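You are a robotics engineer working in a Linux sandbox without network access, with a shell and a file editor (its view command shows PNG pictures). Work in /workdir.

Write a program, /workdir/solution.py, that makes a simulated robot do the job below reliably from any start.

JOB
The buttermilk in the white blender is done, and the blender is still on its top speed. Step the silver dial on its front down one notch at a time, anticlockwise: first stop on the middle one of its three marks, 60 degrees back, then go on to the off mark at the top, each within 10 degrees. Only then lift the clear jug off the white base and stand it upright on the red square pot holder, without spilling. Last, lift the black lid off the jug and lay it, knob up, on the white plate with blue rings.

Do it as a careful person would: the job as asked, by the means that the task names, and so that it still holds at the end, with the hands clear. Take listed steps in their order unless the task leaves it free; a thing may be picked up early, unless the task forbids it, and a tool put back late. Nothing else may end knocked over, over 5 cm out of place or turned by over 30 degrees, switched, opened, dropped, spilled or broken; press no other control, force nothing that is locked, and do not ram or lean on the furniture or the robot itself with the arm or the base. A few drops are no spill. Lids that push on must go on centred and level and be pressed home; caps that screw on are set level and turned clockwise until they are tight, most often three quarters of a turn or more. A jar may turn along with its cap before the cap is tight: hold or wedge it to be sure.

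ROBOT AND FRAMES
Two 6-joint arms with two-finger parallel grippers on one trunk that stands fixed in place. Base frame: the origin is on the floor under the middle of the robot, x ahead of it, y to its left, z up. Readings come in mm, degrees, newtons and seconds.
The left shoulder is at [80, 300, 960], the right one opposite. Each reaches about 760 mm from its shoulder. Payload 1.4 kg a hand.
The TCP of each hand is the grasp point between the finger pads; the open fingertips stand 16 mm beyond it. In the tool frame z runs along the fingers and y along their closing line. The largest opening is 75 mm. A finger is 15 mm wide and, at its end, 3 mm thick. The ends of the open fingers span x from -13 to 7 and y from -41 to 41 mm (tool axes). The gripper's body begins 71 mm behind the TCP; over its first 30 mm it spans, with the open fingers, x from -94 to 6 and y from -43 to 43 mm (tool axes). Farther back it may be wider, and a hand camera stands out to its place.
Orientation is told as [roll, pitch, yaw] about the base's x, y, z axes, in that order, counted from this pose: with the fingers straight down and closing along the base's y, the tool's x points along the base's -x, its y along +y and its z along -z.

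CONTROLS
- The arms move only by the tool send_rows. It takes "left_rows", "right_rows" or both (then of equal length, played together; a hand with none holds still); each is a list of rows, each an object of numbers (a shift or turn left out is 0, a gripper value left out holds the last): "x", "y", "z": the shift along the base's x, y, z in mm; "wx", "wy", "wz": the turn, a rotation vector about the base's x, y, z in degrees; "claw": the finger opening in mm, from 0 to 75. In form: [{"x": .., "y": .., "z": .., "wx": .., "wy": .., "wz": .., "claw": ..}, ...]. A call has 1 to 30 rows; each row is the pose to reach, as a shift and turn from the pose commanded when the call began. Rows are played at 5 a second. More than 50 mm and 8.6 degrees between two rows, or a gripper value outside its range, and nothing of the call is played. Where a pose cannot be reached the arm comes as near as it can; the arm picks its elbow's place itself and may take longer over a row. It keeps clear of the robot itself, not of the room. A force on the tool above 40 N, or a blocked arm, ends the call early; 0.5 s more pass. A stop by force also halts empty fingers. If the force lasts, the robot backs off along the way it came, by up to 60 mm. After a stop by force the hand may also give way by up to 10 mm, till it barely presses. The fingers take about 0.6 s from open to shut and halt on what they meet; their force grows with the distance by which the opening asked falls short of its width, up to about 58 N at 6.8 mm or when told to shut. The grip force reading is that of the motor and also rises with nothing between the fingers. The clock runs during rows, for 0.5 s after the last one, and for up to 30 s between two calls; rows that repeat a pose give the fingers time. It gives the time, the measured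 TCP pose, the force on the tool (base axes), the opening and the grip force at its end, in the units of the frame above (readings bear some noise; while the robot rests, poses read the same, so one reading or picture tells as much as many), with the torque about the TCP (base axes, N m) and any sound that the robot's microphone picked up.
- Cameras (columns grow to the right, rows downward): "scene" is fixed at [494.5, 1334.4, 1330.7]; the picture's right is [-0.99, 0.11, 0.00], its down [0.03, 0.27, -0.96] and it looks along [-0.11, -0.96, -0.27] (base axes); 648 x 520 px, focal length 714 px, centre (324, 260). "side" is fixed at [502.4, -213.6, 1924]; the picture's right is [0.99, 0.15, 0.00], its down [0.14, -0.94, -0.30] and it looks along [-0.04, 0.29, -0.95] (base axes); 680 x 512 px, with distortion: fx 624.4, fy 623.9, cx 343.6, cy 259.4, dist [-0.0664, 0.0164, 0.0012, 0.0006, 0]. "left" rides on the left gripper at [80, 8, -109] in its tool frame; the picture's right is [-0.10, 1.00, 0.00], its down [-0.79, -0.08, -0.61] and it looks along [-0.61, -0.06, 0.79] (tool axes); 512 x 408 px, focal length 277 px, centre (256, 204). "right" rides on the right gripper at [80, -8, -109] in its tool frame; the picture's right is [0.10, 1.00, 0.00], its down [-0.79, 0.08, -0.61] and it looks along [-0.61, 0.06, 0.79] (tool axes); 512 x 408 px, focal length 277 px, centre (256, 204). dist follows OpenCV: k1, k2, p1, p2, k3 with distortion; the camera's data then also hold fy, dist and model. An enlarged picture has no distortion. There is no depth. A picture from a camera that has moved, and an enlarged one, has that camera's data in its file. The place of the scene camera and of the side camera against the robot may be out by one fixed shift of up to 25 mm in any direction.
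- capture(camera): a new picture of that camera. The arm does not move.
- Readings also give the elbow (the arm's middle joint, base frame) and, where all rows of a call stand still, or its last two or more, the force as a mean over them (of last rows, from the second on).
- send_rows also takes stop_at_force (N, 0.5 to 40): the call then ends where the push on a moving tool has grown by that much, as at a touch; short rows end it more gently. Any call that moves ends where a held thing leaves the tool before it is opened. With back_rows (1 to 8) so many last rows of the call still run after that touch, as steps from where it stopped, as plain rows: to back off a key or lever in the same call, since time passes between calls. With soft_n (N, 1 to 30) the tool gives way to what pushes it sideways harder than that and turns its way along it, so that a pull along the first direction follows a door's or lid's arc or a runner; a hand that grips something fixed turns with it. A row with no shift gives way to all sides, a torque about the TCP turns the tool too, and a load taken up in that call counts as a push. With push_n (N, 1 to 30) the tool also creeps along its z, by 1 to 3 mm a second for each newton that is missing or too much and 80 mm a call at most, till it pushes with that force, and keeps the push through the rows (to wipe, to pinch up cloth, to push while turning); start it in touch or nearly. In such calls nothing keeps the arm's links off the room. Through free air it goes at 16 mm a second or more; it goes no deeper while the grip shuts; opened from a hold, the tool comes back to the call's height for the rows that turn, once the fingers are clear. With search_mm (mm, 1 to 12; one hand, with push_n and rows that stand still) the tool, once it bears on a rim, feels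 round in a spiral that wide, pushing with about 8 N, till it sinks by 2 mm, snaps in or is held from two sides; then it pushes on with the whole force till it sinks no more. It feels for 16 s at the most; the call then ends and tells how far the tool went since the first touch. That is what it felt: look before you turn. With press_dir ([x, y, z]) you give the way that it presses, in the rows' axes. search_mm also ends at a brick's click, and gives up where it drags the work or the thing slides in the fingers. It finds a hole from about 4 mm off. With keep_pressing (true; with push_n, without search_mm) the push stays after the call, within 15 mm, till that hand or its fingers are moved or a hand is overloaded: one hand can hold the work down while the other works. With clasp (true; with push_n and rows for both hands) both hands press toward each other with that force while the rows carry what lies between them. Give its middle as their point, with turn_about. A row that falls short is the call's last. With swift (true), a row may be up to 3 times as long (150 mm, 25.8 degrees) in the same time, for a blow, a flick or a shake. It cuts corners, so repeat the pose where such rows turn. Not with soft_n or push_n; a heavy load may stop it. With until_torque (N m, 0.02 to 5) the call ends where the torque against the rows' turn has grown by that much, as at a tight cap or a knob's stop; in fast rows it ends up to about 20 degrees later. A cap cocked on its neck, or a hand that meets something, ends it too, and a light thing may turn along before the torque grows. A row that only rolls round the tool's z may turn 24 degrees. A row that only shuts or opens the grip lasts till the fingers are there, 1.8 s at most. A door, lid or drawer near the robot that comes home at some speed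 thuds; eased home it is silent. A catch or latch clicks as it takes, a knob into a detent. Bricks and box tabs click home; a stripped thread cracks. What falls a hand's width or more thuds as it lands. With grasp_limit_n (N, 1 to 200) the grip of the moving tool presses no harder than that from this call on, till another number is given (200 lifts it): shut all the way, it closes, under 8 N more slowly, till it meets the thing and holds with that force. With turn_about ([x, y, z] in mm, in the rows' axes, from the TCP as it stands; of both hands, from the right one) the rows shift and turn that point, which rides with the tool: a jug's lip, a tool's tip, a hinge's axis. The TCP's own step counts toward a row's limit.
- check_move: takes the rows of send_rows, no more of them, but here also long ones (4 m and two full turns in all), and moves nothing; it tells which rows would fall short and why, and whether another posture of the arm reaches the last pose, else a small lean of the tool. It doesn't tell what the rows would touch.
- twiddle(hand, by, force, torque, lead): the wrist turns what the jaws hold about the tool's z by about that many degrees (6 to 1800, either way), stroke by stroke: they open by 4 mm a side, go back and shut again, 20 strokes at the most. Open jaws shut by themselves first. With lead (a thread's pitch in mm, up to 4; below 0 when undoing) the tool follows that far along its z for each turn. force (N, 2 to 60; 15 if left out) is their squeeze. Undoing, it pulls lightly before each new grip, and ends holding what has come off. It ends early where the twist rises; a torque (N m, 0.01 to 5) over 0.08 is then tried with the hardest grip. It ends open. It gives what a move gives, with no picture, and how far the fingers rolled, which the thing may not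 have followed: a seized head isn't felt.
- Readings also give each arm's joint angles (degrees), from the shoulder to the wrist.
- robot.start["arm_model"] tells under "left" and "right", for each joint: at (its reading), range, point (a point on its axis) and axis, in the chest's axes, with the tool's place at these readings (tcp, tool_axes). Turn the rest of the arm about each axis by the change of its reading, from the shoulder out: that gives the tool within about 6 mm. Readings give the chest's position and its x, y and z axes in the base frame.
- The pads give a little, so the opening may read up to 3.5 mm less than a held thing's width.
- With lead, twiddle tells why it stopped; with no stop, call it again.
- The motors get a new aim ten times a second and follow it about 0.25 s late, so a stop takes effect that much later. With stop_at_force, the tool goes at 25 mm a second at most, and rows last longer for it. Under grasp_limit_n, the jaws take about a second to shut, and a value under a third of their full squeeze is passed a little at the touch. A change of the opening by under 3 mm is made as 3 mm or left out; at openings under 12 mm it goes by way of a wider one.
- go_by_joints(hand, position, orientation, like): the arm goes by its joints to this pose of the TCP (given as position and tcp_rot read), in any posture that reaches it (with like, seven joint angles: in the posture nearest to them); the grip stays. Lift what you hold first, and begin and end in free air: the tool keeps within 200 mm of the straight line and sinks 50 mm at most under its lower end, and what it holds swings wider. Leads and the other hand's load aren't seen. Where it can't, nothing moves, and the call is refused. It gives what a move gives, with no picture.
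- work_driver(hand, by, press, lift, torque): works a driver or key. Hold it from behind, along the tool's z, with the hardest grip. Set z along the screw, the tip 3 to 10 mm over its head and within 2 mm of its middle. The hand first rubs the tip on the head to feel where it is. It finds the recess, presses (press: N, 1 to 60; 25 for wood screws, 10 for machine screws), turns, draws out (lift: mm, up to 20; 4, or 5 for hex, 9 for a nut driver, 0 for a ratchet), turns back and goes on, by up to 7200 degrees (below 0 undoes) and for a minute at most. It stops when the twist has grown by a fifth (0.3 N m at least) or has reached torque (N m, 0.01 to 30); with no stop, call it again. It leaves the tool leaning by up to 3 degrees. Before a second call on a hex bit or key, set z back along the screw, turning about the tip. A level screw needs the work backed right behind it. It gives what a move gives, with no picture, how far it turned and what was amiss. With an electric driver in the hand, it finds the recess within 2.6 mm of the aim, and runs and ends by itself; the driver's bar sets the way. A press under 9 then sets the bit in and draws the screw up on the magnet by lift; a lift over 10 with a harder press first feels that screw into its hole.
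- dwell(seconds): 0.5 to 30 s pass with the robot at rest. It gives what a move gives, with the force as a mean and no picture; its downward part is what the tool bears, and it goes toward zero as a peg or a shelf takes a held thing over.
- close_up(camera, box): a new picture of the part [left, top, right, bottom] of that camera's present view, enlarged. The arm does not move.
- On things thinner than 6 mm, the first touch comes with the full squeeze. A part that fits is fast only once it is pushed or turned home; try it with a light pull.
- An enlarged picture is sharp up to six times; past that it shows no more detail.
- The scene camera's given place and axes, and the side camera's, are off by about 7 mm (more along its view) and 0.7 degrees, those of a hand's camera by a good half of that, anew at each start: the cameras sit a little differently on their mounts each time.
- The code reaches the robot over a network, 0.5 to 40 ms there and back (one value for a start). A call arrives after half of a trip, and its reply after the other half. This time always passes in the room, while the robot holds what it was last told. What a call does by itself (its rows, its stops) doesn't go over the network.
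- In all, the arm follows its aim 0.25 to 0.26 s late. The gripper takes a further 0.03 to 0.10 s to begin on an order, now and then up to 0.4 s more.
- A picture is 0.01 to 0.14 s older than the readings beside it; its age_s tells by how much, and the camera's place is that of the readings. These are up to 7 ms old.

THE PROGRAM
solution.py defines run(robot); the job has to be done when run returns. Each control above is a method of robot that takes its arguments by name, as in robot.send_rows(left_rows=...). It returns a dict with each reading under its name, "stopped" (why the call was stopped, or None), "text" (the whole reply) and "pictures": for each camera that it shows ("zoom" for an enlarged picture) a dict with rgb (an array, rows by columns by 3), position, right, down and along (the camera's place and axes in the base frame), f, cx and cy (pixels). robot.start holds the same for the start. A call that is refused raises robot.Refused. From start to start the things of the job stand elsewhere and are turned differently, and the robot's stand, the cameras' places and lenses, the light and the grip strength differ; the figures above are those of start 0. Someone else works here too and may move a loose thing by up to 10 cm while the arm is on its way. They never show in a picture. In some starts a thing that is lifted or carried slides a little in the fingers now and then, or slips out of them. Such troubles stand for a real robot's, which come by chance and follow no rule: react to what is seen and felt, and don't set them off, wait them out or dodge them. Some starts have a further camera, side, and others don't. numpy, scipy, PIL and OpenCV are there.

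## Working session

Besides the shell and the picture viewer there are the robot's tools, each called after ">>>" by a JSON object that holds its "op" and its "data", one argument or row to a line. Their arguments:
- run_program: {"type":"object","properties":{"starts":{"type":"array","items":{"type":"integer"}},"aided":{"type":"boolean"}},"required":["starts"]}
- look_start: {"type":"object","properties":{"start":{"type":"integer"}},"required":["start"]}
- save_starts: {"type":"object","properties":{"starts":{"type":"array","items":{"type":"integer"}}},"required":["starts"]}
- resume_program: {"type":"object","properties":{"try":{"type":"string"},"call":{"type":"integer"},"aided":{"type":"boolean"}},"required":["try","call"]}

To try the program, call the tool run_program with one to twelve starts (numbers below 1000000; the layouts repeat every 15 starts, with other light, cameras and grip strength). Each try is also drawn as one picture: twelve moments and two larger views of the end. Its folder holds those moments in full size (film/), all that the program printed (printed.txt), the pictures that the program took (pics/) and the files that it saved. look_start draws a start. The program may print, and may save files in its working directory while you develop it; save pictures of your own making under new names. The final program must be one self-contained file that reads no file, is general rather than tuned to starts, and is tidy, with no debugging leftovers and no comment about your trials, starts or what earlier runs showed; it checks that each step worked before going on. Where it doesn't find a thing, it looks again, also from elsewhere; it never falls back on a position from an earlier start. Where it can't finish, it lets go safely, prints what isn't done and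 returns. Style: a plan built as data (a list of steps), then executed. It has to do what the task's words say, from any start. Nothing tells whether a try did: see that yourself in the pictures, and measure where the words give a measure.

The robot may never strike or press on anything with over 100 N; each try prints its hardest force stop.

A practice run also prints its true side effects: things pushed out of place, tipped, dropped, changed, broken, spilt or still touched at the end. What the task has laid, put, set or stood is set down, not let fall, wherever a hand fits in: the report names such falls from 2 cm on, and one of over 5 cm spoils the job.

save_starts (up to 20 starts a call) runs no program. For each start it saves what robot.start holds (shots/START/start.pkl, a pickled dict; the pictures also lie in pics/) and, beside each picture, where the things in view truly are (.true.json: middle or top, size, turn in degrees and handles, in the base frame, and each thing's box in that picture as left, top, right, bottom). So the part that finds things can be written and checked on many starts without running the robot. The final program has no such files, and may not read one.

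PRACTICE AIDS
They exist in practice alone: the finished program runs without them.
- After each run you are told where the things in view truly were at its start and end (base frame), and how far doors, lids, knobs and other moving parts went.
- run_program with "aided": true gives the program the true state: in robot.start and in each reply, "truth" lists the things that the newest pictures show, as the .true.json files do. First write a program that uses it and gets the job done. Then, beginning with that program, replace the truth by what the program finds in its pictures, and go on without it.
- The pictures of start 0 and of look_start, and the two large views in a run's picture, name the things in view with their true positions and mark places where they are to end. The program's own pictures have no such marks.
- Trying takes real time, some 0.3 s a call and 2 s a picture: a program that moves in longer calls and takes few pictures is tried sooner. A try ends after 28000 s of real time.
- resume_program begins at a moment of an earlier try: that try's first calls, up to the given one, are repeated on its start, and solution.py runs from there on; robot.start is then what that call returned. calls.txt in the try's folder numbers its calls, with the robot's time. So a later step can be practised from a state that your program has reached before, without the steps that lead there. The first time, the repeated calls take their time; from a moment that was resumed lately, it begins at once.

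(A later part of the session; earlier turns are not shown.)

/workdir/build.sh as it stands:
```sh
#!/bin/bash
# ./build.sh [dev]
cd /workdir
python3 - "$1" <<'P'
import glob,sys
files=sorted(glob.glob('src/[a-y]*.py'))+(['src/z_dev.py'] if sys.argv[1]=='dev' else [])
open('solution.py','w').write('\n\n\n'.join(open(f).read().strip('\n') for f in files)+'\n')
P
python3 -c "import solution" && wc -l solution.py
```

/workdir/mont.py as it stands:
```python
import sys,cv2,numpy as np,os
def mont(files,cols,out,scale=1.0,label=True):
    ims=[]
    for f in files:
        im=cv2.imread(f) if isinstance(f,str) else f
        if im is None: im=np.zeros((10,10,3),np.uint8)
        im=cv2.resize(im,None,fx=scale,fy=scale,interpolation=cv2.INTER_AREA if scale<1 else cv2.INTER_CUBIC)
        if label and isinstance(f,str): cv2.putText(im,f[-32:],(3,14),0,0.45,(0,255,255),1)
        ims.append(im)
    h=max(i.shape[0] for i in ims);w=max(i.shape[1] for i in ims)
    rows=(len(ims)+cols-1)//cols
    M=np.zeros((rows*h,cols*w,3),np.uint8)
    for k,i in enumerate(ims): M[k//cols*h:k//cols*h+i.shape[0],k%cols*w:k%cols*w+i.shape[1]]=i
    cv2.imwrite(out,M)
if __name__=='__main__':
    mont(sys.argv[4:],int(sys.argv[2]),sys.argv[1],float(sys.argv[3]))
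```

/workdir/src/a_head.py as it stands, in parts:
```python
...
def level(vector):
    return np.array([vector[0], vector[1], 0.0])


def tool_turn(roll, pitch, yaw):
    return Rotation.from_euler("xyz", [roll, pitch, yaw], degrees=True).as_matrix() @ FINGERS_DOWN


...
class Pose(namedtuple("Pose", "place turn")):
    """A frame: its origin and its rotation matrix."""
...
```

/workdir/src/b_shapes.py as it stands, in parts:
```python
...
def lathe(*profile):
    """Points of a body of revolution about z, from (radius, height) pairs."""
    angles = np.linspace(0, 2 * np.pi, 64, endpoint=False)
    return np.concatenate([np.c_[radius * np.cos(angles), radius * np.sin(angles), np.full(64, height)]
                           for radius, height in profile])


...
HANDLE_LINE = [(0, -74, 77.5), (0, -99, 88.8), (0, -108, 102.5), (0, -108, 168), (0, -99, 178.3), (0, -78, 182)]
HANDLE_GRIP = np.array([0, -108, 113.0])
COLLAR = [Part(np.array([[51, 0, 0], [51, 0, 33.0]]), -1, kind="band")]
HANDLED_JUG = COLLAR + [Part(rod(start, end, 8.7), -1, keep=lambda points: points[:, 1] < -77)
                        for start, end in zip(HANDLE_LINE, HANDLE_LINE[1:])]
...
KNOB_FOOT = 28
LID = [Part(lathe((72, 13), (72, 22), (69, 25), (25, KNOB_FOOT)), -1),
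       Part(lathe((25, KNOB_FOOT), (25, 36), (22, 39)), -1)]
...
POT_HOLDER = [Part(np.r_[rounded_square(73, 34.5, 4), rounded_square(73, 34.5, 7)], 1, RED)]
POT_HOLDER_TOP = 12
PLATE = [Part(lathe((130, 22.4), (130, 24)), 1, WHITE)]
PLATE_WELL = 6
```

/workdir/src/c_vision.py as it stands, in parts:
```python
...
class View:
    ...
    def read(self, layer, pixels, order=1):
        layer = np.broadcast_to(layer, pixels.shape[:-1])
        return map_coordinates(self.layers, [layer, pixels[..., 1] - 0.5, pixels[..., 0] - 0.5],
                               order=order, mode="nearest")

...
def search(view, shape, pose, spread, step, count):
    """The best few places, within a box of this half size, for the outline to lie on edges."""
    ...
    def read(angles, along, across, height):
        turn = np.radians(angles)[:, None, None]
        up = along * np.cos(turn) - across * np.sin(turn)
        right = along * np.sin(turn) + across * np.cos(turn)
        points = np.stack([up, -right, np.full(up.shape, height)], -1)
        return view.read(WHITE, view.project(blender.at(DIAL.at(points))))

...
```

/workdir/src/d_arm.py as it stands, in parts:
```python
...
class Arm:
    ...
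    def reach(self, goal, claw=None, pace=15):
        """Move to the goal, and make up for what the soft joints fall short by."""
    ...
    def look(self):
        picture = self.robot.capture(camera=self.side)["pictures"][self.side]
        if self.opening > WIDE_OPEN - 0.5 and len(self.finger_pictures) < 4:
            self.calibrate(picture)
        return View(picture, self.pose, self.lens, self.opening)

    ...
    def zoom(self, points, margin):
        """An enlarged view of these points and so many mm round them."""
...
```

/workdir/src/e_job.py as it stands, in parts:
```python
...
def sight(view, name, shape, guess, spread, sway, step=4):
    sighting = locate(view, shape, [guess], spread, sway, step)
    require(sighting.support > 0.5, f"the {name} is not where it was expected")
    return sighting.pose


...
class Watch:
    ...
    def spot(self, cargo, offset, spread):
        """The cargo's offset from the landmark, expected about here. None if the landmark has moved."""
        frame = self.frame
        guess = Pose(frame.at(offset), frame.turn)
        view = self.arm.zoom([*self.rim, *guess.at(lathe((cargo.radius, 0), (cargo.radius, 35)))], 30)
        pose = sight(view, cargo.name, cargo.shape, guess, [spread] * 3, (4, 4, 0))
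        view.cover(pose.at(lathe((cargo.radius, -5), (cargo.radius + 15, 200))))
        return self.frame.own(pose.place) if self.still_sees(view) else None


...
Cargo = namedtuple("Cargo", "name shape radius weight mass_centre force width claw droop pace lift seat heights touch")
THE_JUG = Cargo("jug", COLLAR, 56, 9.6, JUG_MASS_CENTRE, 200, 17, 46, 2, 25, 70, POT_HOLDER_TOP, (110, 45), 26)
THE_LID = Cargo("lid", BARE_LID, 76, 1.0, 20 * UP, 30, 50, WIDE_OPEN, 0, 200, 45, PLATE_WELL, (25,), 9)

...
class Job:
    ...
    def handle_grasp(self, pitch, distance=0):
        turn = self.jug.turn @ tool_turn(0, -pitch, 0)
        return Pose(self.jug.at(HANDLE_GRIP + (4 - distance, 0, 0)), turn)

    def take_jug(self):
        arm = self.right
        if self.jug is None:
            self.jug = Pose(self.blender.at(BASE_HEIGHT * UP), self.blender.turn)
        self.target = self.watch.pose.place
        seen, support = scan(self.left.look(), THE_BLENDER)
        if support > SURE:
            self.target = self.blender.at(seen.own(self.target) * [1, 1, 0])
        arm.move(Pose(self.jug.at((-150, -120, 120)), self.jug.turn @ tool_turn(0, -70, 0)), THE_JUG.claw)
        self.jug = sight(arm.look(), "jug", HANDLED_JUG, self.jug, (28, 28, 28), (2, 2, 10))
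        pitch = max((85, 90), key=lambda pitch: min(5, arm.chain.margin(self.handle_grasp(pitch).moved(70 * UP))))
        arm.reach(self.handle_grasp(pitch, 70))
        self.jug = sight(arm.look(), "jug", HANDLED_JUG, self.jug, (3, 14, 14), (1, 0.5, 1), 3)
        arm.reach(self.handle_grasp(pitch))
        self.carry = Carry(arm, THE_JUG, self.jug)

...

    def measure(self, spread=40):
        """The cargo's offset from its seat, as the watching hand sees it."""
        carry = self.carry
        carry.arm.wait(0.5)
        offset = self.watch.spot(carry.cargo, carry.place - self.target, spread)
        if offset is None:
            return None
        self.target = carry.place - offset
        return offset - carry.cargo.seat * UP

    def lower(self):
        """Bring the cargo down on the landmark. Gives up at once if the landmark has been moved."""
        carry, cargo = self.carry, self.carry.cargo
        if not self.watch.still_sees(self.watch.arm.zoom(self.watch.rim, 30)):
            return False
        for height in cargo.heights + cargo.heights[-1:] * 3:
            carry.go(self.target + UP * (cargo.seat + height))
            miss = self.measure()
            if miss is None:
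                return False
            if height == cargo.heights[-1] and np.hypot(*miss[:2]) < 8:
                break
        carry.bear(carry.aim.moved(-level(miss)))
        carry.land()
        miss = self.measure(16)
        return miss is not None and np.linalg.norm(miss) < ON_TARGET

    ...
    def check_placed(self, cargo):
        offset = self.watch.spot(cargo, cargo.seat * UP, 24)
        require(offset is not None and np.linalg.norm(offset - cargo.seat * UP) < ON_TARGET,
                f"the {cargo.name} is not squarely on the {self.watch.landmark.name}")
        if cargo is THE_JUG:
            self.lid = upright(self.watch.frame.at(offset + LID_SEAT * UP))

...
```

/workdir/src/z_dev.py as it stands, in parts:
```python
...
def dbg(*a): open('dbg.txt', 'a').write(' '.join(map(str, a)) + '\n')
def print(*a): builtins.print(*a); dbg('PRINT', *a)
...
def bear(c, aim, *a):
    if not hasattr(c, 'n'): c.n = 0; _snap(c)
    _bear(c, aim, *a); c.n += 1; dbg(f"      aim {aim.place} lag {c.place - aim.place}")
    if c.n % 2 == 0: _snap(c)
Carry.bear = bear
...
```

```bash
cd /workdir && cat runs/022_start32/dbg.txt | cut -c1-300; python3 - <<'P'
import glob,cv2,numpy as np
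from mont import mont
f=sorted(glob.glob('runs/022_start32/pics/*zoom.png')); print(f)
mont([(255*(cv2.imread(x)/255.)**.6).astype(np.uint8) for x in f[-4:]],2,'v/a.png',1.1)
P
```

```text
scene [ 467.6  969.1 1314.8]
side [ 351.8  -91.5 1947.3]
it found no way there; nothing moved
it found no way there; nothing moved
{'name': 'blender jug', 'centre': [730.0, -86.0, 1053.0], 'size': [190.0, 136.0, 205.0], 'yaw': -82.0, 'tilt': 0, 'foot_top_z': [950.0, 1155.0], 'handles': [[742.0, -169.0, 1077.0]]}
['runs/022_start32/pics/063_zoom.png', 'runs/022_start32/pics/065_zoom.png']
```

View /workdir/v/a.png

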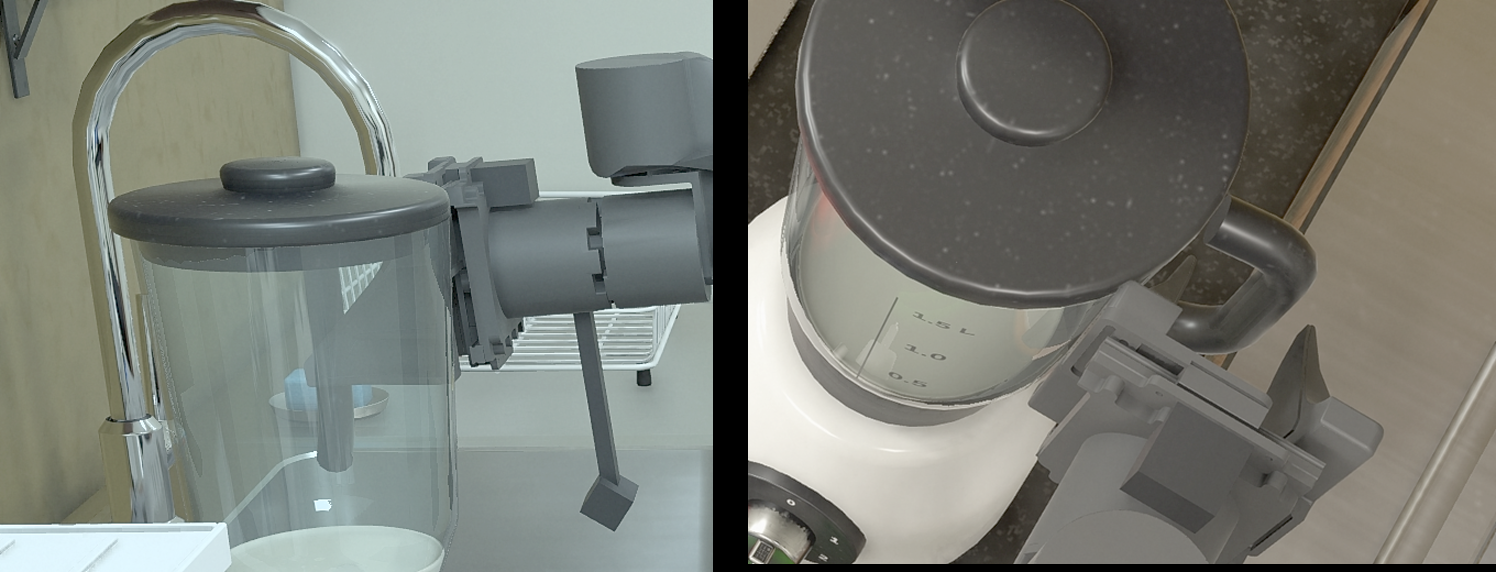

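```bash
cd /workdir && cat > ed.py <<'E'
def sub(f,a,b,n=1):
    f='src/'+f if not f.startswith('src/') else f
    s=open(f).read(); assert s.count(a)>=1,(f,a); open(f,'w').write(s.replace(a,b) if n==0 else s.replace(a,b,n))
E
python3 - <<'P'
from ed import sub
b='b_shapes.py'; e='e_job.py'
sub(b,'(0, -108, 113.0])' if False else 'np.array([0, -108, 113.0])','np.array([0, -108, 116.0])')
sub(b,'[[51, 0, 0], [51, 0, 33.0]]','[[50, 0, 0], [50, 0, 31.5]]')
sub(b,'lathe((72, 13), (72, 22), (69, 25), (25, KNOB_FOOT))','lathe((73.5, 13), (73.5, 22), (70.5, 25), (25, KNOB_FOOT))')
sub(b,'POT_HOLDER_TOP = 12','POT_HOLDER_TOP = 11')
sub(b,'PLATE_WELL = 6','PLATE_WELL = 4')
sub(e,'200, 17, 46, 2','200, 17, 38, 2')
sub(e,'20 * UP, 30, 50,','20 * UP, 200, 50,')
sub(e,'''        turn = self.jug.turn @ tool_turn(0, -pitch, 0)
        return Pose(self.jug.at(HANDLE_GRIP + (4 - distance, 0, 0)), turn)''','''        turn = self.jug.turn @ tool_turn(0, -pitch, 5)
        return Pose(self.jug.at(HANDLE_GRIP + (4 - distance, 0, 0)), turn)''')
sub(e,'''        arm.reach(self.handle_grasp(pitch))
''','''        arm.reach(self.handle_grasp(pitch, 35))
        self.jug = sight(arm.look(), "jug", HANDLED_JUG, self.jug, (1, 6, 6), (0, 0, 0), 2)
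        arm.reach(self.handle_grasp(pitch))
''')
sub(e,'guess, [spread] * 3, (4, 4, 0))','guess, spread, (4, 4, 0))')
sub(e,'def measure(self, spread=40):','def measure(self, landed=False):')
sub(e,'''        offset = self.watch.spot(carry.cargo, carry.place - self.target, spread)
''','''        offset = carry.place - self.target
        if landed:
            offset = self.watch.spot(carry.cargo, level(offset) + carry.cargo.seat * UP, (24, 24, 2))
        else:
            offset = self.watch.spot(carry.cargo, offset, (40, 40, 40))
''')
sub(e,'self.measure(16)','self.measure(landed=True)')
sub(e,'cargo.seat * UP, 24)','cargo.seat * UP, (24, 24, 1))')
sub('z_dev.py','c.n % 2 == 0','c.n % 4 == 0')
P
./build.sh dev
cat > res.py <<'E'
"""python3 res.py RUN: short digest per start"""
import sys,glob,re,os
for d in sorted(glob.glob(f'runs/{sys.argv[1]}_start*'),key=lambda d:int(d.split('start')[1])):
    L=open(d+'/dbg.txt').read().split('\n'); out=[d.split('start')[1]]; step=''; lifts=0; tilts=[]; first=None; ws=[]
    for l in L:
        if l.startswith('== '): step=l[3:]; lifts+=step.startswith('lift')
        if 'TRUE blender jug' in l:
            m=re.search(r'tilt (\d+) yaw (\S+)',l)
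            if step.startswith(('lift','set_down')) and lifts==1:
                tilts.append(int(m[1]))
                if first is None: first=m[2]
        m=re.search(r'^\[(\d+)\].* w=(\S+) g=(\S+).*foot',l)
        if m and step.startswith(('lift','set_down')):
            w=float(m[2])
            if not(15.5<w<18.5 or 48<w<52.5): ws.append((int(m[1]),w))
    low=[(re.search(r'fit (\w+) (\S+)',l).groups()) for l in L if l.startswith('    fit') and float(l.split()[2])<.72]
    print(*out,'yaw at grip',first,'tilts',''.join(f'{t:x}' if t<16 else '!' for t in tilts),'widths',ws,'low',low,[l[6:] for l in L if l.startswith('PRINT')])
E
python3 res.py 019
```

```text
980 solution.py
20 yaw at grip -89.0 tilts 012332322211101111101 widths [] low [] ['Done.']
21 yaw at grip -85.0 tilts 012111001111122212234 widths [] low [('BARE_LID', '0.57')] ['Done.']
22 yaw at grip -87.0 tilts 011011111111111111123 widths [(139, 0.0)] low [('LID', '0.38'), ('LID', '0.39')] ['Trouble: the left arm stopped: stopped in row 3 (left hand): the held thing left the tool; the commanded pose is now the measured one.', 'Trouble: the lid is not where it was expected.', 'Trouble: the lid is not where it was expected.', 'Not done: lay the lid on the plate; take the hands clear.']
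23 yaw at grip -89.0 tilts 007988888876677666654 widths [(54, 35.2)] low [] ['Done.']
32 yaw at grip -82.0 tilts 00111122222222222223 widths [] low [('BARE_LID', '0.66')] ['Done.']
34 yaw at grip -83.0 tilts 01032221110011111112 widths [] low [] ['Done.']
```

>>> {"op": "run_program", "data": {
  "starts": [24,25,26,27,28,29,30,31,33,22],
  "aided": true
}}

```text
start 24: the program ran to its end; ended at 167 s after 163 calls; force stops 0; side effects: none; picture: runs/023_start24/film.png
truly, at the start (base frame, mm): mixer grinder speed dial middle [577.0, -60.0, 885.0], turned to 120.0 degrees (shut 0.0, open 120.0); blender jug middle [670.0, -85.0, 1053.0], turned -90.0 degrees; pot holder middle [508.0, 133.0, 806.0], turned 85.0 degrees; blender lid middle [670.0, -60.0, 1162.0], turned -90.0 degrees; dinner plate middle [313.0, 403.0, 812.0], turned 11.0 degrees; tongs middle [515.0, 425.0, 815.0], turned -87.0 degrees; chilli middle [450.0, -100.0, 810.0], turned -80.0 degrees; chilli middle [485.0, -100.0, 810.0], turned -88.0 degrees; chilli middle [520.0, -100.0, 810.0], turned -96.0 degrees; cinnamon jar middle [685.0, 305.0, 923.0], turned 180.0 degrees; oil spoon middle [565.0, 500.0, 807.0], turned 82.0 degrees; lid middle [685.0, 305.0, 957.0], turned 180.0 degrees; top right drawers drawer middle [441.0, 50.0, 688.0], slid to 0.0 (shut 0.0, open 475.0); dish cloth middle [303.0, -3.0, 801.0], its own corners [[224.0, 82.0, 801.0], [219.0, -77.0, 801.0], [378.0, -84.0, 801.0], [383.0, 75.0, 801.0]], 100% lying open; paprika jar middle [690.0, 305.0, 1045.0], turned 180.0 degrees; oil jar middle [722.0, 437.0, 874.0], turned -72.0 degrees
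truly, at the end (base frame, mm): mixer grinder speed dial middle [577.0, -60.0, 885.0], turned to 0.3 degrees (shut 0.0, open 120.0); blender jug middle [529.0, 108.0, 912.0], turned -90.0 degrees; pot holder middle [511.0, 136.0, 806.0], turned 85.0 degrees; blender lid middle [320.0, 407.0, 822.0], turned -40.0 degrees; dinner plate middle [313.0, 403.0, 812.0], turned 11.0 degrees; lid middle [690.0, 305.0, 1079.0], turned 180.0 degrees; paprika jar middle [690.0, 305.0, 1045.0], turned 180.0 degrees; tongs middle [515.0, 425.0, 815.0], turned -87.0 degrees; lid middle [685.0, 305.0, 957.0], turned 180.0 degrees; chilli middle [450.0, -100.0, 810.0], turned -80.0 degrees; chilli middle [485.0, -100.0, 810.0], turned -88.0 degrees; cinnamon jar middle [685.0, 305.0, 923.0], turned 180.0 degrees; chilli middle [520.0, -100.0, 810.0], turned -96.0 degrees; oil spoon middle [565.0, 500.0, 807.0], turned 82.0 degrees; lid middle [722.0, 437.0, 940.0], turned -72.0 degrees; lid middle [780.0, 305.0, 1079.0], turned -180.0 degrees
truly, parts that move: mixer grinder speed dial turns from 0 (shut) to 120 (open) degrees: 120 at the start, 0.3 to 120 on the way, 0.3 at the end; top right drawers drawer slides from 0 (shut) to 475 (open) mm: 0 at the start, 0 to 0 on the way, 0 at the end; kitchen scale tare button slides from 0 (shut) to 2 (open) mm: -0 at the start, -0 to -0 on the way, -0 at the end; mixer grinder drive turns from 0 (shut) to 180 (open) degrees: 110838 at the start, 110838 to 110838 on the way, 110838 at the end
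Done.

start 25: the program ran to its end; ended at 167 s after 158 calls; force stops 0; side effects: mixer lid is still touched; picture: runs/023_start25/film.png
truly, at the start (base frame, mm): mixer grinder speed dial middle [577.0, -60.0, 885.0], turned to 120.0 degrees (shut 0.0, open 120.0); blender jug middle [670.0, -85.0, 1053.0], turned -90.0 degrees; pot holder middle [521.0, 151.0, 806.0], turned 91.0 degrees; blender lid middle [670.0, -60.0, 1162.0], turned -90.0 degrees; dinner plate middle [319.0, 403.0, 812.0], turned -177.0 degrees; tongs middle [515.0, 425.0, 815.0], turned -87.0 degrees; chilli middle [450.0, -100.0, 810.0], turned -80.0 degrees; chilli middle [485.0, -100.0, 810.0], turned -88.0 degrees; chilli middle [520.0, -100.0, 810.0], turned -96.0 degrees; cinnamon jar middle [685.0, 305.0, 923.0], turned 180.0 degrees; oil spoon middle [565.0, 500.0, 807.0], turned 82.0 degrees; lid middle [685.0, 305.0, 957.0], turned 180.0 degrees; top right drawers drawer middle [441.0, 50.0, 688.0], slid to 0.0 (shut 0.0, open 475.0); dish cloth middle [303.0, -3.0, 801.0], its own corners [[224.0, 82.0, 801.0], [219.0, -77.0, 801.0], [378.0, -84.0, 801.0], [383.0, 75.0, 801.0]], 100% lying open; paprika jar middle [690.0, 305.0, 1045.0], turned 180.0 degrees; oil jar middle [722.0, 437.0, 874.0], turned -72.0 degrees
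truly, at the end (base frame, mm): mixer grinder speed dial middle [577.0, -60.0, 885.0], turned to 0.3 degrees (shut 0.0, open 120.0); blender jug middle [546.0, 133.0, 912.0], turned -80.0 degrees; pot holder middle [525.0, 155.0, 806.0], turned 91.0 degrees; blender lid middle [546.0, 157.0, 1070.0], turned -81.0 degrees; dinner plate middle [319.0, 403.0, 812.0], turned -177.0 degrees; paprika jar middle [690.0, 305.0, 1045.0], turned 180.0 degrees; lid middle [685.0, 305.0, 957.0], turned 180.0 degrees; cinnamon jar middle [685.0, 305.0, 923.0], turned 180.0 degrees; lid middle [780.0, 305.0, 1079.0], turned -180.0 degrees; black pepper jar middle [780.0, 305.0, 1045.0], turned 180.0 degrees; dish cloth middle [303.0, -3.0, 801.0], its own corners [[224.0, 82.0, 801.0], [219.0, -77.0, 801.0], [378.0, -84.0, 801.0], [383.0, 75.0, 801.0]], 100% lying open; mixer grinder drive middle [670.0, -60.0, 946.0], turned to 106126.3 degrees (shut 0.0, open 180.0); lid middle [765.0, 305.0, 957.0], turned 180.0 degrees; spice rack middle [778.0, 307.0, 951.0], turned -90.0 degrees; turmeric jar middle [765.0, 305.0, 923.0], turned 180.0 degrees; kitchen scale tare button middle [694.0, 90.0, 819.0], slid to -0.0 (shut 0.0, open 2.0)
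truly, parts that move: mixer grinder speed dial turns from 0 (shut) to 120 (open) degrees: 120 at the start, 0.3 to 120 on the way, 0.3 at the end; top right drawers drawer slides from 0 (shut) to 475 (open) mm: 0 at the start, 0 to 0 on the way, 0 at the end; kitchen scale tare button slides from 0 (shut) to 2 (open) mm: -0 at the start, -0 to -0 on the way, -0 at the end; second right drawers drawer slides from 0 (shut) to 475 (open) mm: 0 at the start, 0 to 0 on the way, 0 at the end; mixer grinder drive turns from 0 (shut) to 180 (open) degrees: 106126 at the start, 106126 to 106126 on the way, 106126 at the end
Trouble: the fingers missed the lid.
Traceback (most recent call last):
  File "solution.py", line 978, in run
    try: _run(spy)
         ~~~~^^^^^
  File "solution.py", line 911, in run
    if not accomplish(job, steps):
           ~~~~~~~~~~^^^^^^^^^^^^
  File "solution.py", line 897, in accomplish
    step(job, *arguments)
    ~~~~^^^^^^^^^^^^^^^^^
  File "solution.py", line 959, in g
    _STATE.update(step=f.__name__, job=job); dbg('==', f.__name__, *[getattr(x, 'name', x) for x in a]); return f(job, *a)
                                                                                                                ~^^^^^^^^^
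  File "solution.py", line 804, in lift
    self.carry_over()
    ~~~~~~~~~~~~~~~^^
  File "solution.py", line 800, in carry_over
    self.carry.go(level(self.target) + UP * (self.carry.pose.place[2] + self.carry.cargo.lift), self.best_swing())
                                                                                                ~~~~~~~~~~~~~~~^^
  File "solution.py", line 796, in best_swing
    return max(range(-60, 81, 10), key=merit)
  File "solution.py", line 794, in merit
    gaps = np.linalg.norm((tool.at(HAND_CORNERS) - self.blender.place)[:, :2], axis=1) - BASE_RADIUS
                                                   ^^^^^^^^^^^^^^^^^^
AttributeError: 'NoneType' object has no attribute 'place'

start 26: the program ran to its end; ended at 178 s after 176 calls; force stops 0; side effects: none; picture: runs/023_start26/film.png
truly, at the start (base frame, mm): mixer grinder speed dial middle [577.0, -60.0, 885.0], turned to 120.0 degrees (shut 0.0, open 120.0); blender jug middle [670.0, -85.0, 1053.0], turned -90.0 degrees; pot holder middle [480.0, 100.0, 806.0], turned -90.0 degrees; blender lid middle [670.0, -60.0, 1162.0], turned -90.0 degrees; dinner plate middle [334.0, 324.0, 812.0], turned 87.0 degrees; tongs middle [515.0, 425.0, 815.0], turned -87.0 degrees; chilli middle [450.0, -100.0, 810.0], turned -80.0 degrees; chilli middle [485.0, -100.0, 810.0], turned -88.0 degrees; chilli middle [520.0, -100.0, 810.0], turned -96.0 degrees; cinnamon jar middle [685.0, 305.0, 923.0], turned 180.0 degrees; oil spoon middle [565.0, 500.0, 807.0], turned 82.0 degrees; lid middle [685.0, 305.0, 957.0], turned 180.0 degrees; top right drawers drawer middle [441.0, 50.0, 688.0], slid to 0.0 (shut 0.0, open 475.0); dish cloth middle [303.0, -3.0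, 801.0], its own corners [[224.0, 82.0, 801.0], [219.0, -77.0, 801.0], [378.0, -84.0, 801.0], [383.0, 75.0, 801.0]], 100% lying open; paprika jar middle [690.0, 305.0, 1045.0], turned 180.0 degrees; oil jar middle [722.0, 437.0, 874.0], turned -72.0 degrees
truly, at the end (base frame, mm): mixer grinder speed dial middle [577.0, -60.0, 885.0], turned to 0.5 degrees (shut 0.0, open 120.0); blender jug middle [475.0, 92.0, 913.0], turned -69.0 degrees; pot holder middle [486.0, 105.0, 806.0], turned -90.0 degrees; blender lid middle [339.0, 324.0, 822.0], turned -49.0 degrees; dinner plate middle [334.0, 324.0, 812.0], turned 87.0 degrees; paprika jar middle [690.0, 305.0, 1045.0], turned 180.0 degrees; tongs middle [515.0, 425.0, 815.0], turned -87.0 degrees; lid middle [685.0, 305.0, 957.0], turned 180.0 degrees; chilli middle [450.0, -100.0, 810.0], turned -80.0 degrees; chilli middle [485.0, -100.0, 810.0], turned -88.0 degrees; cinnamon jar middle [685.0, 305.0, 923.0], turned 180.0 degrees; chilli middle [520.0, -100.0, 810.0], turned -96.0 degrees; oil spoon middle [565.0, 500.0, 807.0], turned 82.0 degrees; lid middle [722.0, 437.0, 940.0], turned -72.0 degrees; dish cloth middle [303.0, -3.0, 801.0], its own corners [[224.0, 82.0, 801.0], [219.0, -77.0, 801.0], [378.0, -84.0, 801.0], [383.0, 75.0, 801.0]], 100% lying open; lid middle [780.0, 305.0, 1079.0], turned -180.0 degrees
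truly, parts that move: mixer grinder speed dial turns from 0 (shut) to 120 (open) degrees: 120 at the start, 0.5 to 120 on the way, 0.5 at the end; top right drawers drawer slides from 0 (shut) to 475 (open) mm: 0 at the start, 0 to 0 on the way, 0 at the end; kitchen scale tare button slides from 0 (shut) to 2 (open) mm: -0 at the start, -0 to -0 on the way, -0 at the end; second right drawers drawer slides from 0 (shut) to 475 (open) mm: 0 at the start, 0 to 0 on the way, 0 at the end; mixer grinder drive turns from 0 (shut) to 180 (open) degrees: 109575 at the start, 109575 to 109575 on the way, 109575 at the end
Done.

start 27: the program ran to its end; ended at 177 s after 171 calls; force stops 0; side effects: none; picture: runs/023_start27/film.png
truly, at the start (base frame, mm): mixer grinder speed dial middle [577.0, -60.0, 885.0], turned to 120.0 degrees (shut 0.0, open 120.0); blender jug middle [670.0, -85.0, 1053.0], turned -90.0 degrees; pot holder middle [479.0, 63.0, 806.0], turned 100.0 degrees; blender lid middle [670.0, -60.0, 1162.0], turned -90.0 degrees; dinner plate middle [309.0, 328.0, 812.0], turned -83.0 degrees; tongs middle [515.0, 425.0, 815.0], turned -87.0 degrees; chilli middle [450.0, -100.0, 810.0], turned -80.0 degrees; chilli middle [485.0, -100.0, 810.0], turned -88.0 degrees; chilli middle [520.0, -100.0, 810.0], turned -96.0 degrees; oil spoon middle [565.0, 500.0, 807.0], turned 82.0 degrees; dish cloth middle [303.0, -3.0, 801.0], its own corners [[224.0, 82.0, 801.0], [219.0, -77.0, 801.0], [378.0, -84.0, 801.0], [383.0, 75.0, 801.0]], 100% lying open; oil jar middle [722.0, 437.0, 874.0], turned -72.0 degrees; wooden spatula middle [687.0, 506.0, 869.0], turned -178.0 degrees; lid middle [722.0, 437.0, 940.0], turned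 -72.0 degrees; mixer grinder middle [670.0, -60.0, 875.0], turned -90.0 degrees; kitchen scale tare button middle [694.0, 90.0, 819.0], slid to -0.0 (shut 0.0, open 2.0)
truly, at the end (base frame, mm): mixer grinder speed dial middle [577.0, -60.0, 885.0], turned to 0.0 degrees (shut 0.0, open 120.0); blender jug middle [509.0, 47.0, 912.0], turned -80.0 degrees; pot holder middle [486.0, 69.0, 806.0], turned 99.0 degrees; blender lid middle [316.0, 334.0, 822.0], turned -11.0 degrees; dinner plate middle [309.0, 328.0, 812.0], turned -83.0 degrees; tongs middle [515.0, 425.0, 815.0], turned -87.0 degrees; chilli middle [450.0, -100.0, 810.0], turned -80.0 degrees; chilli middle [485.0, -100.0, 810.0], turned -88.0 degrees; chilli middle [520.0, -100.0, 810.0], turned -96.0 degrees; lid middle [722.0, 437.0, 940.0], turned -72.0 degrees; oil spoon middle [565.0, 500.0, 807.0], turned 82.0 degrees; dish cloth middle [303.0, -3.0, 801.0], its own corners [[224.0, 82.0, 801.0], [219.0, -77.0, 801.0], [378.0, -84.0, 801.0], [383.0, 75.0, 801.0]], 100% lying open
truly, parts that move: mixer grinder speed dial turns from 0 (shut) to 120 (open) degrees: 120 at the start, 0 to 120 on the way, 0 at the end; kitchen scale tare button slides from 0 (shut) to 2 (open) mm: -0 at the start, -0 to -0 on the way, -0 at the end; tap spout turns from 0 (shut) to 60 (open) degrees: 0 at the start, 0 to 0 on the way, 0 at the end; mixer grinder drive turns from 0 (shut) to 180 (open) degrees: 109326 at the start, 109326 to 109326 on the way, 109326 at the end; spice rack drawer slides from 0 (shut) to 70 (open) mm: 0 at the start, 0 to 0 on the way, 0 at the end
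Done.

start 28: the program ran to its end; ended at 172 s after 172 calls; force stops 0; side effects: none; picture: runs/023_start28/film.png
truly, at the start (base frame, mm): mixer grinder speed dial middle [577.0, -60.0, 885.0], turned to 120.0 degrees (shut 0.0, open 120.0); blender jug middle [670.0, -85.0, 1053.0], turned -90.0 degrees; pot holder middle [480.0, 100.0, 806.0], turned -90.0 degrees; blender lid middle [670.0, -60.0, 1162.0], turned -90.0 degrees; dinner plate middle [318.0, 343.0, 812.0], turned 96.0 degrees; tongs middle [515.0, 425.0, 815.0], turned -87.0 degrees; chilli middle [450.0, -100.0, 810.0], turned -80.0 degrees; chilli middle [485.0, -100.0, 810.0], turned -88.0 degrees; chilli middle [520.0, -100.0, 810.0], turned -96.0 degrees; oil spoon middle [565.0, 500.0, 807.0], turned 82.0 degrees; top right drawers drawer middle [441.0, 50.0, 688.0], slid to 0.0 (shut 0.0, open 475.0); dish cloth middle [303.0, -3.0, 801.0], its own corners [[224.0, 82.0, 801.0], [219.0, -77.0, 801.0], [378.0, -84.0, 801.0], [383.0, 75.0, 801.0]], 100% lying open; oil jar middle [722.0, 437.0, 874.0], turned -72.0 degrees; wooden spatula middle [687.0, 506.0, 869.0], turned -178.0 degrees; lid middle [722.0, 437.0, 940.0], turned -72.0 degrees; mixer grinder middle [670.0, -60.0, 875.0], turned -90.0 degrees
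truly, at the end (base frame, mm): mixer grinder speed dial middle [577.0, -60.0, 885.0], turned to 0.4 degrees (shut 0.0, open 120.0); blender jug middle [481.0, 84.0, 913.0], turned -60.0 degrees; pot holder middle [483.0, 104.0, 806.0], turned -89.0 degrees; blender lid middle [317.0, 345.0, 822.0], turned -12.0 degrees; dinner plate middle [318.0, 343.0, 812.0], turned 96.0 degrees; tongs middle [515.0, 425.0, 815.0], turned -87.0 degrees; chilli middle [450.0, -100.0, 810.0], turned -80.0 degrees; chilli middle [485.0, -100.0, 810.0], turned -88.0 degrees; chilli middle [520.0, -100.0, 810.0], turned -96.0 degrees; oil spoon middle [565.0, 500.0, 807.0], turned 82.0 degrees; lid middle [722.0, 437.0, 940.0], turned -72.0 degrees; dish cloth middle [303.0, -3.0, 801.0], its own corners [[224.0, 82.0, 801.0], [219.0, -77.0, 801.0], [378.0, -84.0, 801.0], [383.0, 75.0, 801.0]], 100% lying open; mixer grinder drive middle [670.0, -60.0, 946.0], turned to 109013.5 degrees (shut 0.0, open 180.0)
truly, parts that move: mixer grinder speed dial turns from 0 (shut) to 120 (open) degrees: 120 at the start, 0.4 to 120 on the way, 0.4 at the end; top right drawers drawer slides from 0 (shut) to 475 (open) mm: 0 at the start, 0 to 0 on the way, 0 at the end; kitchen scale tare button slides from 0 (shut) to 2 (open) mm: -0 at the start, -0 to -0 on the way, -0 at the end; second right drawers drawer slides from 0 (shut) to 475 (open) mm: 0 at the start, 0 to 0 on the way, 0 at the end; tap spout turns from 0 (shut) to 60 (open) degrees: 0 at the start, 0 to 0 on the way, 0 at the end; mixer grinder drive turns from 0 (shut) to 180 (open) degrees: 109014 at the start, 109014 to 109014 on the way, 109014 at the end
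Done.

start 29: the program ran to its end; ended at 171 s after 170 calls; force stops 0; side effects: none; picture: runs/023_start29/film.png
truly, at the start (base frame, mm): mixer grinder speed dial middle [577.0, -10.0, 885.0], turned to 120.0 degrees (shut 0.0, open 120.0); blender jug middle [670.0, -35.0, 1053.0], turned -90.0 degrees; pot holder middle [472.0, 119.0, 806.0], turned -90.0 degrees; blender lid middle [670.0, -10.0, 1162.0], turned -90.0 degrees; dinner plate middle [319.0, 387.0, 812.0], turned 94.0 degrees; tongs middle [515.0, 475.0, 815.0], turned -87.0 degrees; chilli middle [450.0, -50.0, 810.0], turned -80.0 degrees; chilli middle [485.0, -50.0, 810.0], turned -88.0 degrees; chilli middle [520.0, -50.0, 810.0], turned -96.0 degrees; dish cloth middle [303.0, 47.0, 801.0], its own corners [[224.0, 132.0, 801.0], [219.0, -27.0, 801.0], [378.0, -34.0, 801.0], [383.0, 125.0, 801.0]], 100% lying open; top right drawers drawer middle [441.0, 100.0, 688.0], slid to 0.0 (shut 0.0, open 475.0); cinnamon jar middle [685.0, 355.0, 923.0], turned 180.0 degrees; lid middle [685.0, 355.0, 957.0], turned 180.0 degrees; oil spoon middle [565.0, 550.0, 807.0], turned 82.0 degrees; paprika jar middle [690.0, 355.0, 1045.0], turned 180.0 degrees; kitchen scale tare button middle [694.0, 140.0, 819.0], slid to -0.0 (shut 0.0, open 2.0)
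truly, at the end (base frame, mm): mixer grinder speed dial middle [577.0, -10.0, 885.0], turned to 0.5 degrees (shut 0.0, open 120.0); blender jug middle [476.0, 102.0, 913.0], turned -69.0 degrees; pot holder middle [477.0, 123.0, 806.0], turned -90.0 degrees; blender lid middle [326.0, 387.0, 822.0], turned -49.0 degrees; dinner plate middle [319.0, 387.0, 812.0], turned 94.0 degrees; paprika jar middle [690.0, 355.0, 1045.0], turned 180.0 degrees; lid middle [685.0, 355.0, 957.0], turned 180.0 degrees; tongs middle [515.0, 475.0, 815.0], turned -87.0 degrees; cinnamon jar middle [685.0, 355.0, 923.0], turned 180.0 degrees; chilli middle [450.0, -50.0, 810.0], turned -80.0 degrees; dish cloth middle [303.0, 47.0, 801.0], its own corners [[224.0, 132.0, 801.0], [219.0, -27.0, 801.0], [378.0, -34.0, 801.0], [383.0, 125.0, 801.0]], 100% lying open; chilli middle [485.0, -50.0, 810.0], turned -88.0 degrees; chilli middle [520.0, -50.0, 810.0], turned -96.0 degrees
truly, parts that move: mixer grinder speed dial turns from 0 (shut) to 120 (open) degrees: 120 at the start, 0.5 to 120 on the way, 0.5 at the end; top right drawers drawer slides from 0 (shut) to 475 (open) mm: 0 at the start, 0 to 0 on the way, 0 at the end; kitchen scale tare button slides from 0 (shut) to 2 (open) mm: -0 at the start, -0 to -0 on the way, -0 at the end; second right drawers drawer slides from 0 (shut) to 475 (open) mm: 0 at the start, 0 to 0 on the way, 0 at the end; mixer grinder drive turns from 0 (shut) to 180 (open) degrees: 112419 at the start, 112419 to 112419 on the way, 112419 at the end
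Done.

start 30: the program ran to its end; ended at 165 s after 166 calls; force stops 0; side effects: none; picture: runs/023_start30/film.png
truly, at the start (base frame, mm): mixer grinder speed dial middle [577.0, -60.0, 885.0], turned to 120.0 degrees (shut 0.0, open 120.0); blender jug middle [670.0, -85.0, 1053.0], turned -90.0 degrees; pot holder middle [480.0, 100.0, 806.0], turned -90.0 degrees; blender lid middle [670.0, -60.0, 1162.0], turned -90.0 degrees; dinner plate middle [320.0, 349.0, 812.0], turned -87.0 degrees; tongs middle [515.0, 425.0, 815.0], turned -87.0 degrees; chilli middle [450.0, -100.0, 810.0], turned -80.0 degrees; chilli middle [485.0, -100.0, 810.0], turned -88.0 degrees; chilli middle [520.0, -100.0, 810.0], turned -96.0 degrees; cinnamon jar middle [685.0, 305.0, 923.0], turned 180.0 degrees; oil spoon middle [565.0, 500.0, 807.0], turned 82.0 degrees; lid middle [685.0, 305.0, 957.0], turned 180.0 degrees; dish cloth middle [303.0, -3.0, 801.0], its own corners [[224.0, 82.0, 801.0], [219.0, -77.0, 801.0], [378.0, -84.0, 801.0], [383.0, 75.0, 801.0]], 100% lying open; paprika jar middle [690.0, 305.0, 1045.0], turned 180.0 degrees; lid middle [690.0, 305.0, 1079.0], turned 180.0 degrees; oil jar middle [722.0, 437.0, 874.0], turned -72.0 degrees
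truly, at the end (base frame, mm): mixer grinder speed dial middle [577.0, -60.0, 885.0], turned to 0.1 degrees (shut 0.0, open 120.0); blender jug middle [488.0, 89.0, 913.0], turned -59.0 degrees; pot holder middle [487.0, 106.0, 806.0], turned -89.0 degrees; blender lid middle [330.0, 351.0, 822.0], turned -49.0 degrees; dinner plate middle [320.0, 349.0, 812.0], turned -87.0 degrees; lid middle [690.0, 305.0, 1079.0], turned 180.0 degrees; paprika jar middle [690.0, 305.0, 1045.0], turned 180.0 degrees; tongs middle [515.0, 425.0, 815.0], turned -87.0 degrees; chilli middle [450.0, -100.0, 810.0], turned -80.0 degrees; lid middle [685.0, 305.0, 957.0], turned 180.0 degrees; chilli middle [485.0, -100.0, 810.0], turned -88.0 degrees; cinnamon jar middle [685.0, 305.0, 923.0], turned 180.0 degrees; chilli middle [520.0, -100.0, 810.0], turned -96.0 degrees; oil spoon middle [565.0, 500.0, 807.0], turned 82.0 degrees; lid middle [722.0, 437.0, 940.0], turned -72.0 degrees; dish cloth middle [303.0, -3.0, 801.0], its own corners [[224.0, 82.0, 801.0], [219.0, -77.0, 801.0], [378.0, -84.0, 801.0], [383.0, 75.0, 801.0]], 100% lying open
truly, parts that move: mixer grinder speed dial turns from 0 (shut) to 120 (open) degrees: 120 at the start, 0.1 to 120 on the way, 0.1 at the end; kitchen scale tare button slides from 0 (shut) to 2 (open) mm: -0 at the start, -0 to -0 on the way, -0 at the end; mixer grinder drive turns from 0 (shut) to 180 (open) degrees: 105560 at the start, 105560 to 105560 on the way, 105560 at the end
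Done.

start 31: the program ran to its end; ended at 192 s after 184 calls; force stops 1, the hardest at 40 N; side effects: none; picture: runs/023_start31/film.png
truly, at the start (base frame, mm): mixer grinder speed dial middle [627.0, -10.0, 885.0], turned to 120.0 degrees (shut 0.0, open 120.0); blender jug middle [720.0, -35.0, 1053.0], turned -90.0 degrees; pot holder middle [530.0, 150.0, 806.0], turned -90.0 degrees; blender lid middle [720.0, -10.0, 1162.0], turned -90.0 degrees; dinner plate middle [357.0, 383.0, 812.0], turned 6.0 degrees; tongs middle [565.0, 475.0, 815.0], turned -87.0 degrees; dish cloth middle [353.0, 47.0, 801.0], its own corners [[274.0, 132.0, 801.0], [269.0, -27.0, 801.0], [428.0, -34.0, 801.0], [433.0, 125.0, 801.0]], 100% lying open; chilli middle [500.0, -50.0, 810.0], turned -80.0 degrees; chilli middle [535.0, -50.0, 810.0], turned -88.0 degrees; top right drawers drawer middle [491.0, 100.0, 688.0], slid to 0.0 (shut 0.0, open 475.0); chilli middle [570.0, -50.0, 810.0], turned -96.0 degrees; cinnamon jar middle [735.0, 355.0, 923.0], turned 180.0 degrees; lid middle [735.0, 355.0, 957.0], turned 180.0 degrees; oil spoon middle [615.0, 550.0, 807.0], turned 82.0 degrees; paprika jar middle [740.0, 355.0, 1045.0], turned 180.0 degrees; kitchen scale tare button middle [744.0, 140.0, 819.0], slid to -0.0 (shut 0.0, open 2.0)
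truly, at the end (base frame, mm): mixer grinder speed dial middle [628.0, -8.0, 885.0], turned to 0.0 degrees (shut 0.0, open 120.0); blender jug middle [533.0, 134.0, 913.0], turned -61.0 degrees; pot holder middle [532.0, 151.0, 806.0], turned -90.0 degrees; blender lid middle [360.0, 385.0, 822.0], turned -26.0 degrees; dinner plate middle [357.0, 383.0, 812.0], turned 6.0 degrees; lid middle [740.0, 355.0, 1079.0], turned 180.0 degrees; tongs middle [565.0, 475.0, 815.0], turned -87.0 degrees; paprika jar middle [740.0, 355.0, 1045.0], turned 180.0 degrees; dish cloth middle [353.0, 47.0, 801.0], its own corners [[274.0, 132.0, 801.0], [269.0, -27.0, 801.0], [428.0, -34.0, 801.0], [433.0, 125.0, 801.0]], 100% lying open; chilli middle [500.0, -50.0, 810.0], turned -80.0 degrees; lid middle [735.0, 355.0, 957.0], turned 180.0 degrees; chilli middle [535.0, -50.0, 810.0], turned -88.0 degrees; cinnamon jar middle [735.0, 355.0, 923.0], turned 180.0 degrees
truly, parts that move: mixer grinder speed dial turns from 0 (shut) to 120 (open) degrees: 120 at the start, 0 to 120 on the way, 0 at the end; top right drawers drawer slides from 0 (shut) to 475 (open) mm: 0 at the start, 0 to 0 on the way, 0 at the end; kitchen scale tare button slides from 0 (shut) to 2 (open) mm: -0 at the start, -0 to -0 on the way, -0 at the end; mixer grinder drive turns from 0 (shut) to 180 (open) degrees: 183018 at the start, 183018 to 183018 on the way, 183018 at the end
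Trouble: the right arm stopped: stopped in row 2 (right hand): the force on the tool passed its limit at 40 N (the readings are from after the stop); the commanded pose is now the measured one.
Done.

start 33: the program ran to its end; ended at 175 s after 173 calls; force stops 0; side effects: none; picture: runs/023_start33/film.png
truly, at the start (base frame, mm): mixer grinder speed dial middle [577.0, -110.0, 885.0], turned to 120.0 degrees (shut 0.0, open 120.0); blender jug middle [670.0, -135.0, 1053.0], turned -90.0 degrees; pot holder middle [509.0, 65.0, 806.0], turned 96.0 degrees; blender lid middle [670.0, -110.0, 1162.0], turned -90.0 degrees; dinner plate middle [302.0, 303.0, 812.0], turned 177.0 degrees; tongs middle [515.0, 375.0, 815.0], turned -87.0 degrees; chilli middle [450.0, -150.0, 810.0], turned -80.0 degrees; chilli middle [485.0, -150.0, 810.0], turned -88.0 degrees; chilli middle [520.0, -150.0, 810.0], turned -96.0 degrees; oil spoon middle [565.0, 450.0, 807.0], turned 82.0 degrees; dish cloth middle [303.0, -53.0, 801.0], its own corners [[224.0, 32.0, 801.0], [219.0, -127.0, 801.0], [378.0, -134.0, 801.0], [383.0, 25.0, 801.0]], 100% lying open; mixer grinder middle [670.0, -110.0, 875.0], turned -90.0 degrees; wooden spatula middle [687.0, 456.0, 869.0], turned -178.0 degrees; oil jar middle [722.0, 387.0, 874.0], turned -72.0 degrees; lid middle [722.0, 387.0, 940.0], turned -72.0 degrees; steel oil bowl middle [688.0, 484.0, 831.0], turned -90.0 degrees
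truly, at the end (base frame, mm): mixer grinder speed dial middle [577.0, -110.0, 885.0], turned to 0.5 degrees (shut 0.0, open 120.0); blender jug middle [530.0, 49.0, 912.0], turned -90.0 degrees; pot holder middle [514.0, 69.0, 806.0], turned 95.0 degrees; blender lid middle [309.0, 309.0, 822.0], turned -40.0 degrees; dinner plate middle [302.0, 303.0, 812.0], turned 177.0 degrees; tongs middle [515.0, 375.0, 815.0], turned -87.0 degrees; chilli middle [450.0, -150.0, 810.0], turned -80.0 degrees; chilli middle [485.0, -150.0, 810.0], turned -88.0 degrees; chilli middle [520.0, -150.0, 810.0], turned -96.0 degrees; dish cloth middle [303.0, -53.0, 801.0], its own corners [[224.0, 32.0, 801.0], [219.0, -127.0, 801.0], [378.0, -134.0, 801.0], [383.0, 25.0, 801.0]], 100% lying open; oil spoon middle [565.0, 450.0, 807.0], turned 82.0 degrees; mixer grinder drive middle [670.0, -110.0, 946.0], turned to 109198.3 degrees (shut 0.0, open 180.0); lid middle [722.0, 387.0, 940.0], turned -72.0 degrees
truly, parts that move: mixer grinder speed dial turns from 0 (shut) to 120 (open) degrees: 120 at the start, 0.5 to 120 on the way, 0.5 at the end; kitchen scale tare button slides from 0 (shut) to 2 (open) mm: -0 at the start, -0 to -0 on the way, -0 at the end; mixer grinder drive turns from 0 (shut) to 180 (open) degrees: 109198 at the start, 109198 to 109198 on the way, 109198 at the end; spice rack drawer slides from 0 (shut) to 70 (open) mm: 0 at the start, 0 to 0 on the way, 0 at the end; right pot cupboard door turns from 0 (shut) to 108 (open) degrees: 0 at the start, 0 to 0 on the way, 0 at the end
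Done.

start 22: the program ran to its end; ended at 174 s after 163 calls; force stops 0; side effects: none; picture: runs/023_start22/film.png
truly, at the start (base frame, mm): mixer grinder speed dial middle [577.0, -60.0, 885.0], turned to 120.0 degrees (shut 0.0, open 120.0); blender jug middle [670.0, -85.0, 1053.0], turned -90.0 degrees; pot holder middle [547.0, 127.0, 806.0], turned 177.0 degrees; blender lid middle [670.0, -60.0, 1162.0], turned -90.0 degrees; dinner plate middle [310.0, 386.0, 812.0], turned 102.0 degrees; tongs middle [515.0, 425.0, 815.0], turned -87.0 degrees; chilli middle [450.0, -100.0, 810.0], turned -80.0 degrees; chilli middle [485.0, -100.0, 810.0], turned -88.0 degrees; chilli middle [520.0, -100.0, 810.0], turned -96.0 degrees; oil spoon middle [565.0, 500.0, 807.0], turned 82.0 degrees; dish cloth middle [303.0, -3.0, 801.0], its own corners [[224.0, 82.0, 801.0], [219.0, -77.0, 801.0], [378.0, -84.0, 801.0], [383.0, 75.0, 801.0]], 100% lying open; oil jar middle [722.0, 437.0, 874.0], turned -72.0 degrees; lid middle [722.0, 437.0, 940.0], turned -72.0 degrees; wooden spatula middle [687.0, 506.0, 869.0], turned -178.0 degrees; mixer grinder middle [670.0, -60.0, 875.0], turned -90.0 degrees; kitchen scale tare button middle [694.0, 90.0, 819.0], slid to -0.0 (shut 0.0, open 2.0)
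truly, at the end (base frame, mm): mixer grinder speed dial middle [577.0, -60.0, 885.0], turned to 0.0 degrees (shut 0.0, open 120.0); blender jug middle [552.0, 119.0, 913.0], turned -100.0 degrees; pot holder middle [552.0, 131.0, 806.0], turned 177.0 degrees; blender lid middle [321.0, 393.0, 822.0], turned -101.0 degrees; dinner plate middle [310.0, 386.0, 812.0], turned 102.0 degrees; tongs middle [515.0, 425.0, 815.0], turned -87.0 degrees; chilli middle [450.0, -100.0, 810.0], turned -80.0 degrees; chilli middle [485.0, -100.0, 810.0], turned -88.0 degrees; chilli middle [520.0, -100.0, 810.0], turned -96.0 degrees; oil spoon middle [565.0, 500.0, 807.0], turned 82.0 degrees; lid middle [722.0, 437.0, 940.0], turned -72.0 degrees; dish cloth middle [303.0, -3.0, 801.0], its own corners [[224.0, 82.0, 801.0], [219.0, -77.0, 801.0], [378.0, -84.0, 801.0], [383.0, 75.0, 801.0]], 100% lying open
truly, parts that move: mixer grinder speed dial turns from 0 (shut) to 120 (open) degrees: 120 at the start, 0 to 120 on the way, 0 at the end; kitchen scale tare button slides from 0 (shut) to 2 (open) mm: -0 at the start, -0 to -0 on the way, -0 at the end; mixer grinder drive turns from 0 (shut) to 180 (open) degrees: 107617 at the start, 107617 to 107617 on the way, 107617 at the end; spice rack drawer slides from 0 (shut) to 70 (open) mm: 0 at the start, 0 to 0 on the way, 0 at the end; right burner knob turns from 0 (shut) to 170 (open) degrees: 0 at the start, 0 to 0 on the way, 0 at the end
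Done.
```

```bash
cd /workdir && python3 res.py 023
```

```text
22 yaw at grip -90.0 tilts 0111111112112 widths [] low [('BARE_LID', '0.64')] ['Done.']
24 yaw at grip -90.0 tilts 0221001111113 widths [] low [('BARE_LID', '0.67')] ['Done.']
25 yaw at grip -90.0 tilts 0221001111113 widths [] low [('LID', '0.61'), ('LID', '0.66')] ['Trouble: the fingers missed the lid.', 'Traceback (most recent call last):']
26 yaw at grip -90.0 tilts 0122111111111123 widths [] low [('COLLAR', '0.65'), ('COLLAR', '0.67'), ('BARE_LID', '0.66')] ['Done.']
27 yaw at grip -90.0 tilts 0221121111124 widths [] low [('TIPS', '0.68')] ['Done.']
28 yaw at grip -90.0 tilts 0222222222332 widths [] low [('BARE_LID', '0.66')] ['Done.']
29 yaw at grip -90.0 tilts 02322211112212112 widths [] low [('HANDLED_JUG', '0.62'), ('BARE_LID', '0.70')] ['Done.']
30 yaw at grip -90.0 tilts 0222222222224 widths [] low [('BARE_LID', '0.64')] ['Done.']
31 yaw at grip -91.0 tilts 022444445557 widths [] low [('BARE_LID', '0.64'), ('BARE_LID', '0.71')] ['Trouble: the right arm stopped: stopped in row 2 (right hand): the force on the tool passed its limit at 40 N (the readings are from after the stop); the commanded pose is now the measured one.', 'Done.']
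33 yaw at grip -90.0 tilts 0221121111113 widths [] low [] ['Done.']
```

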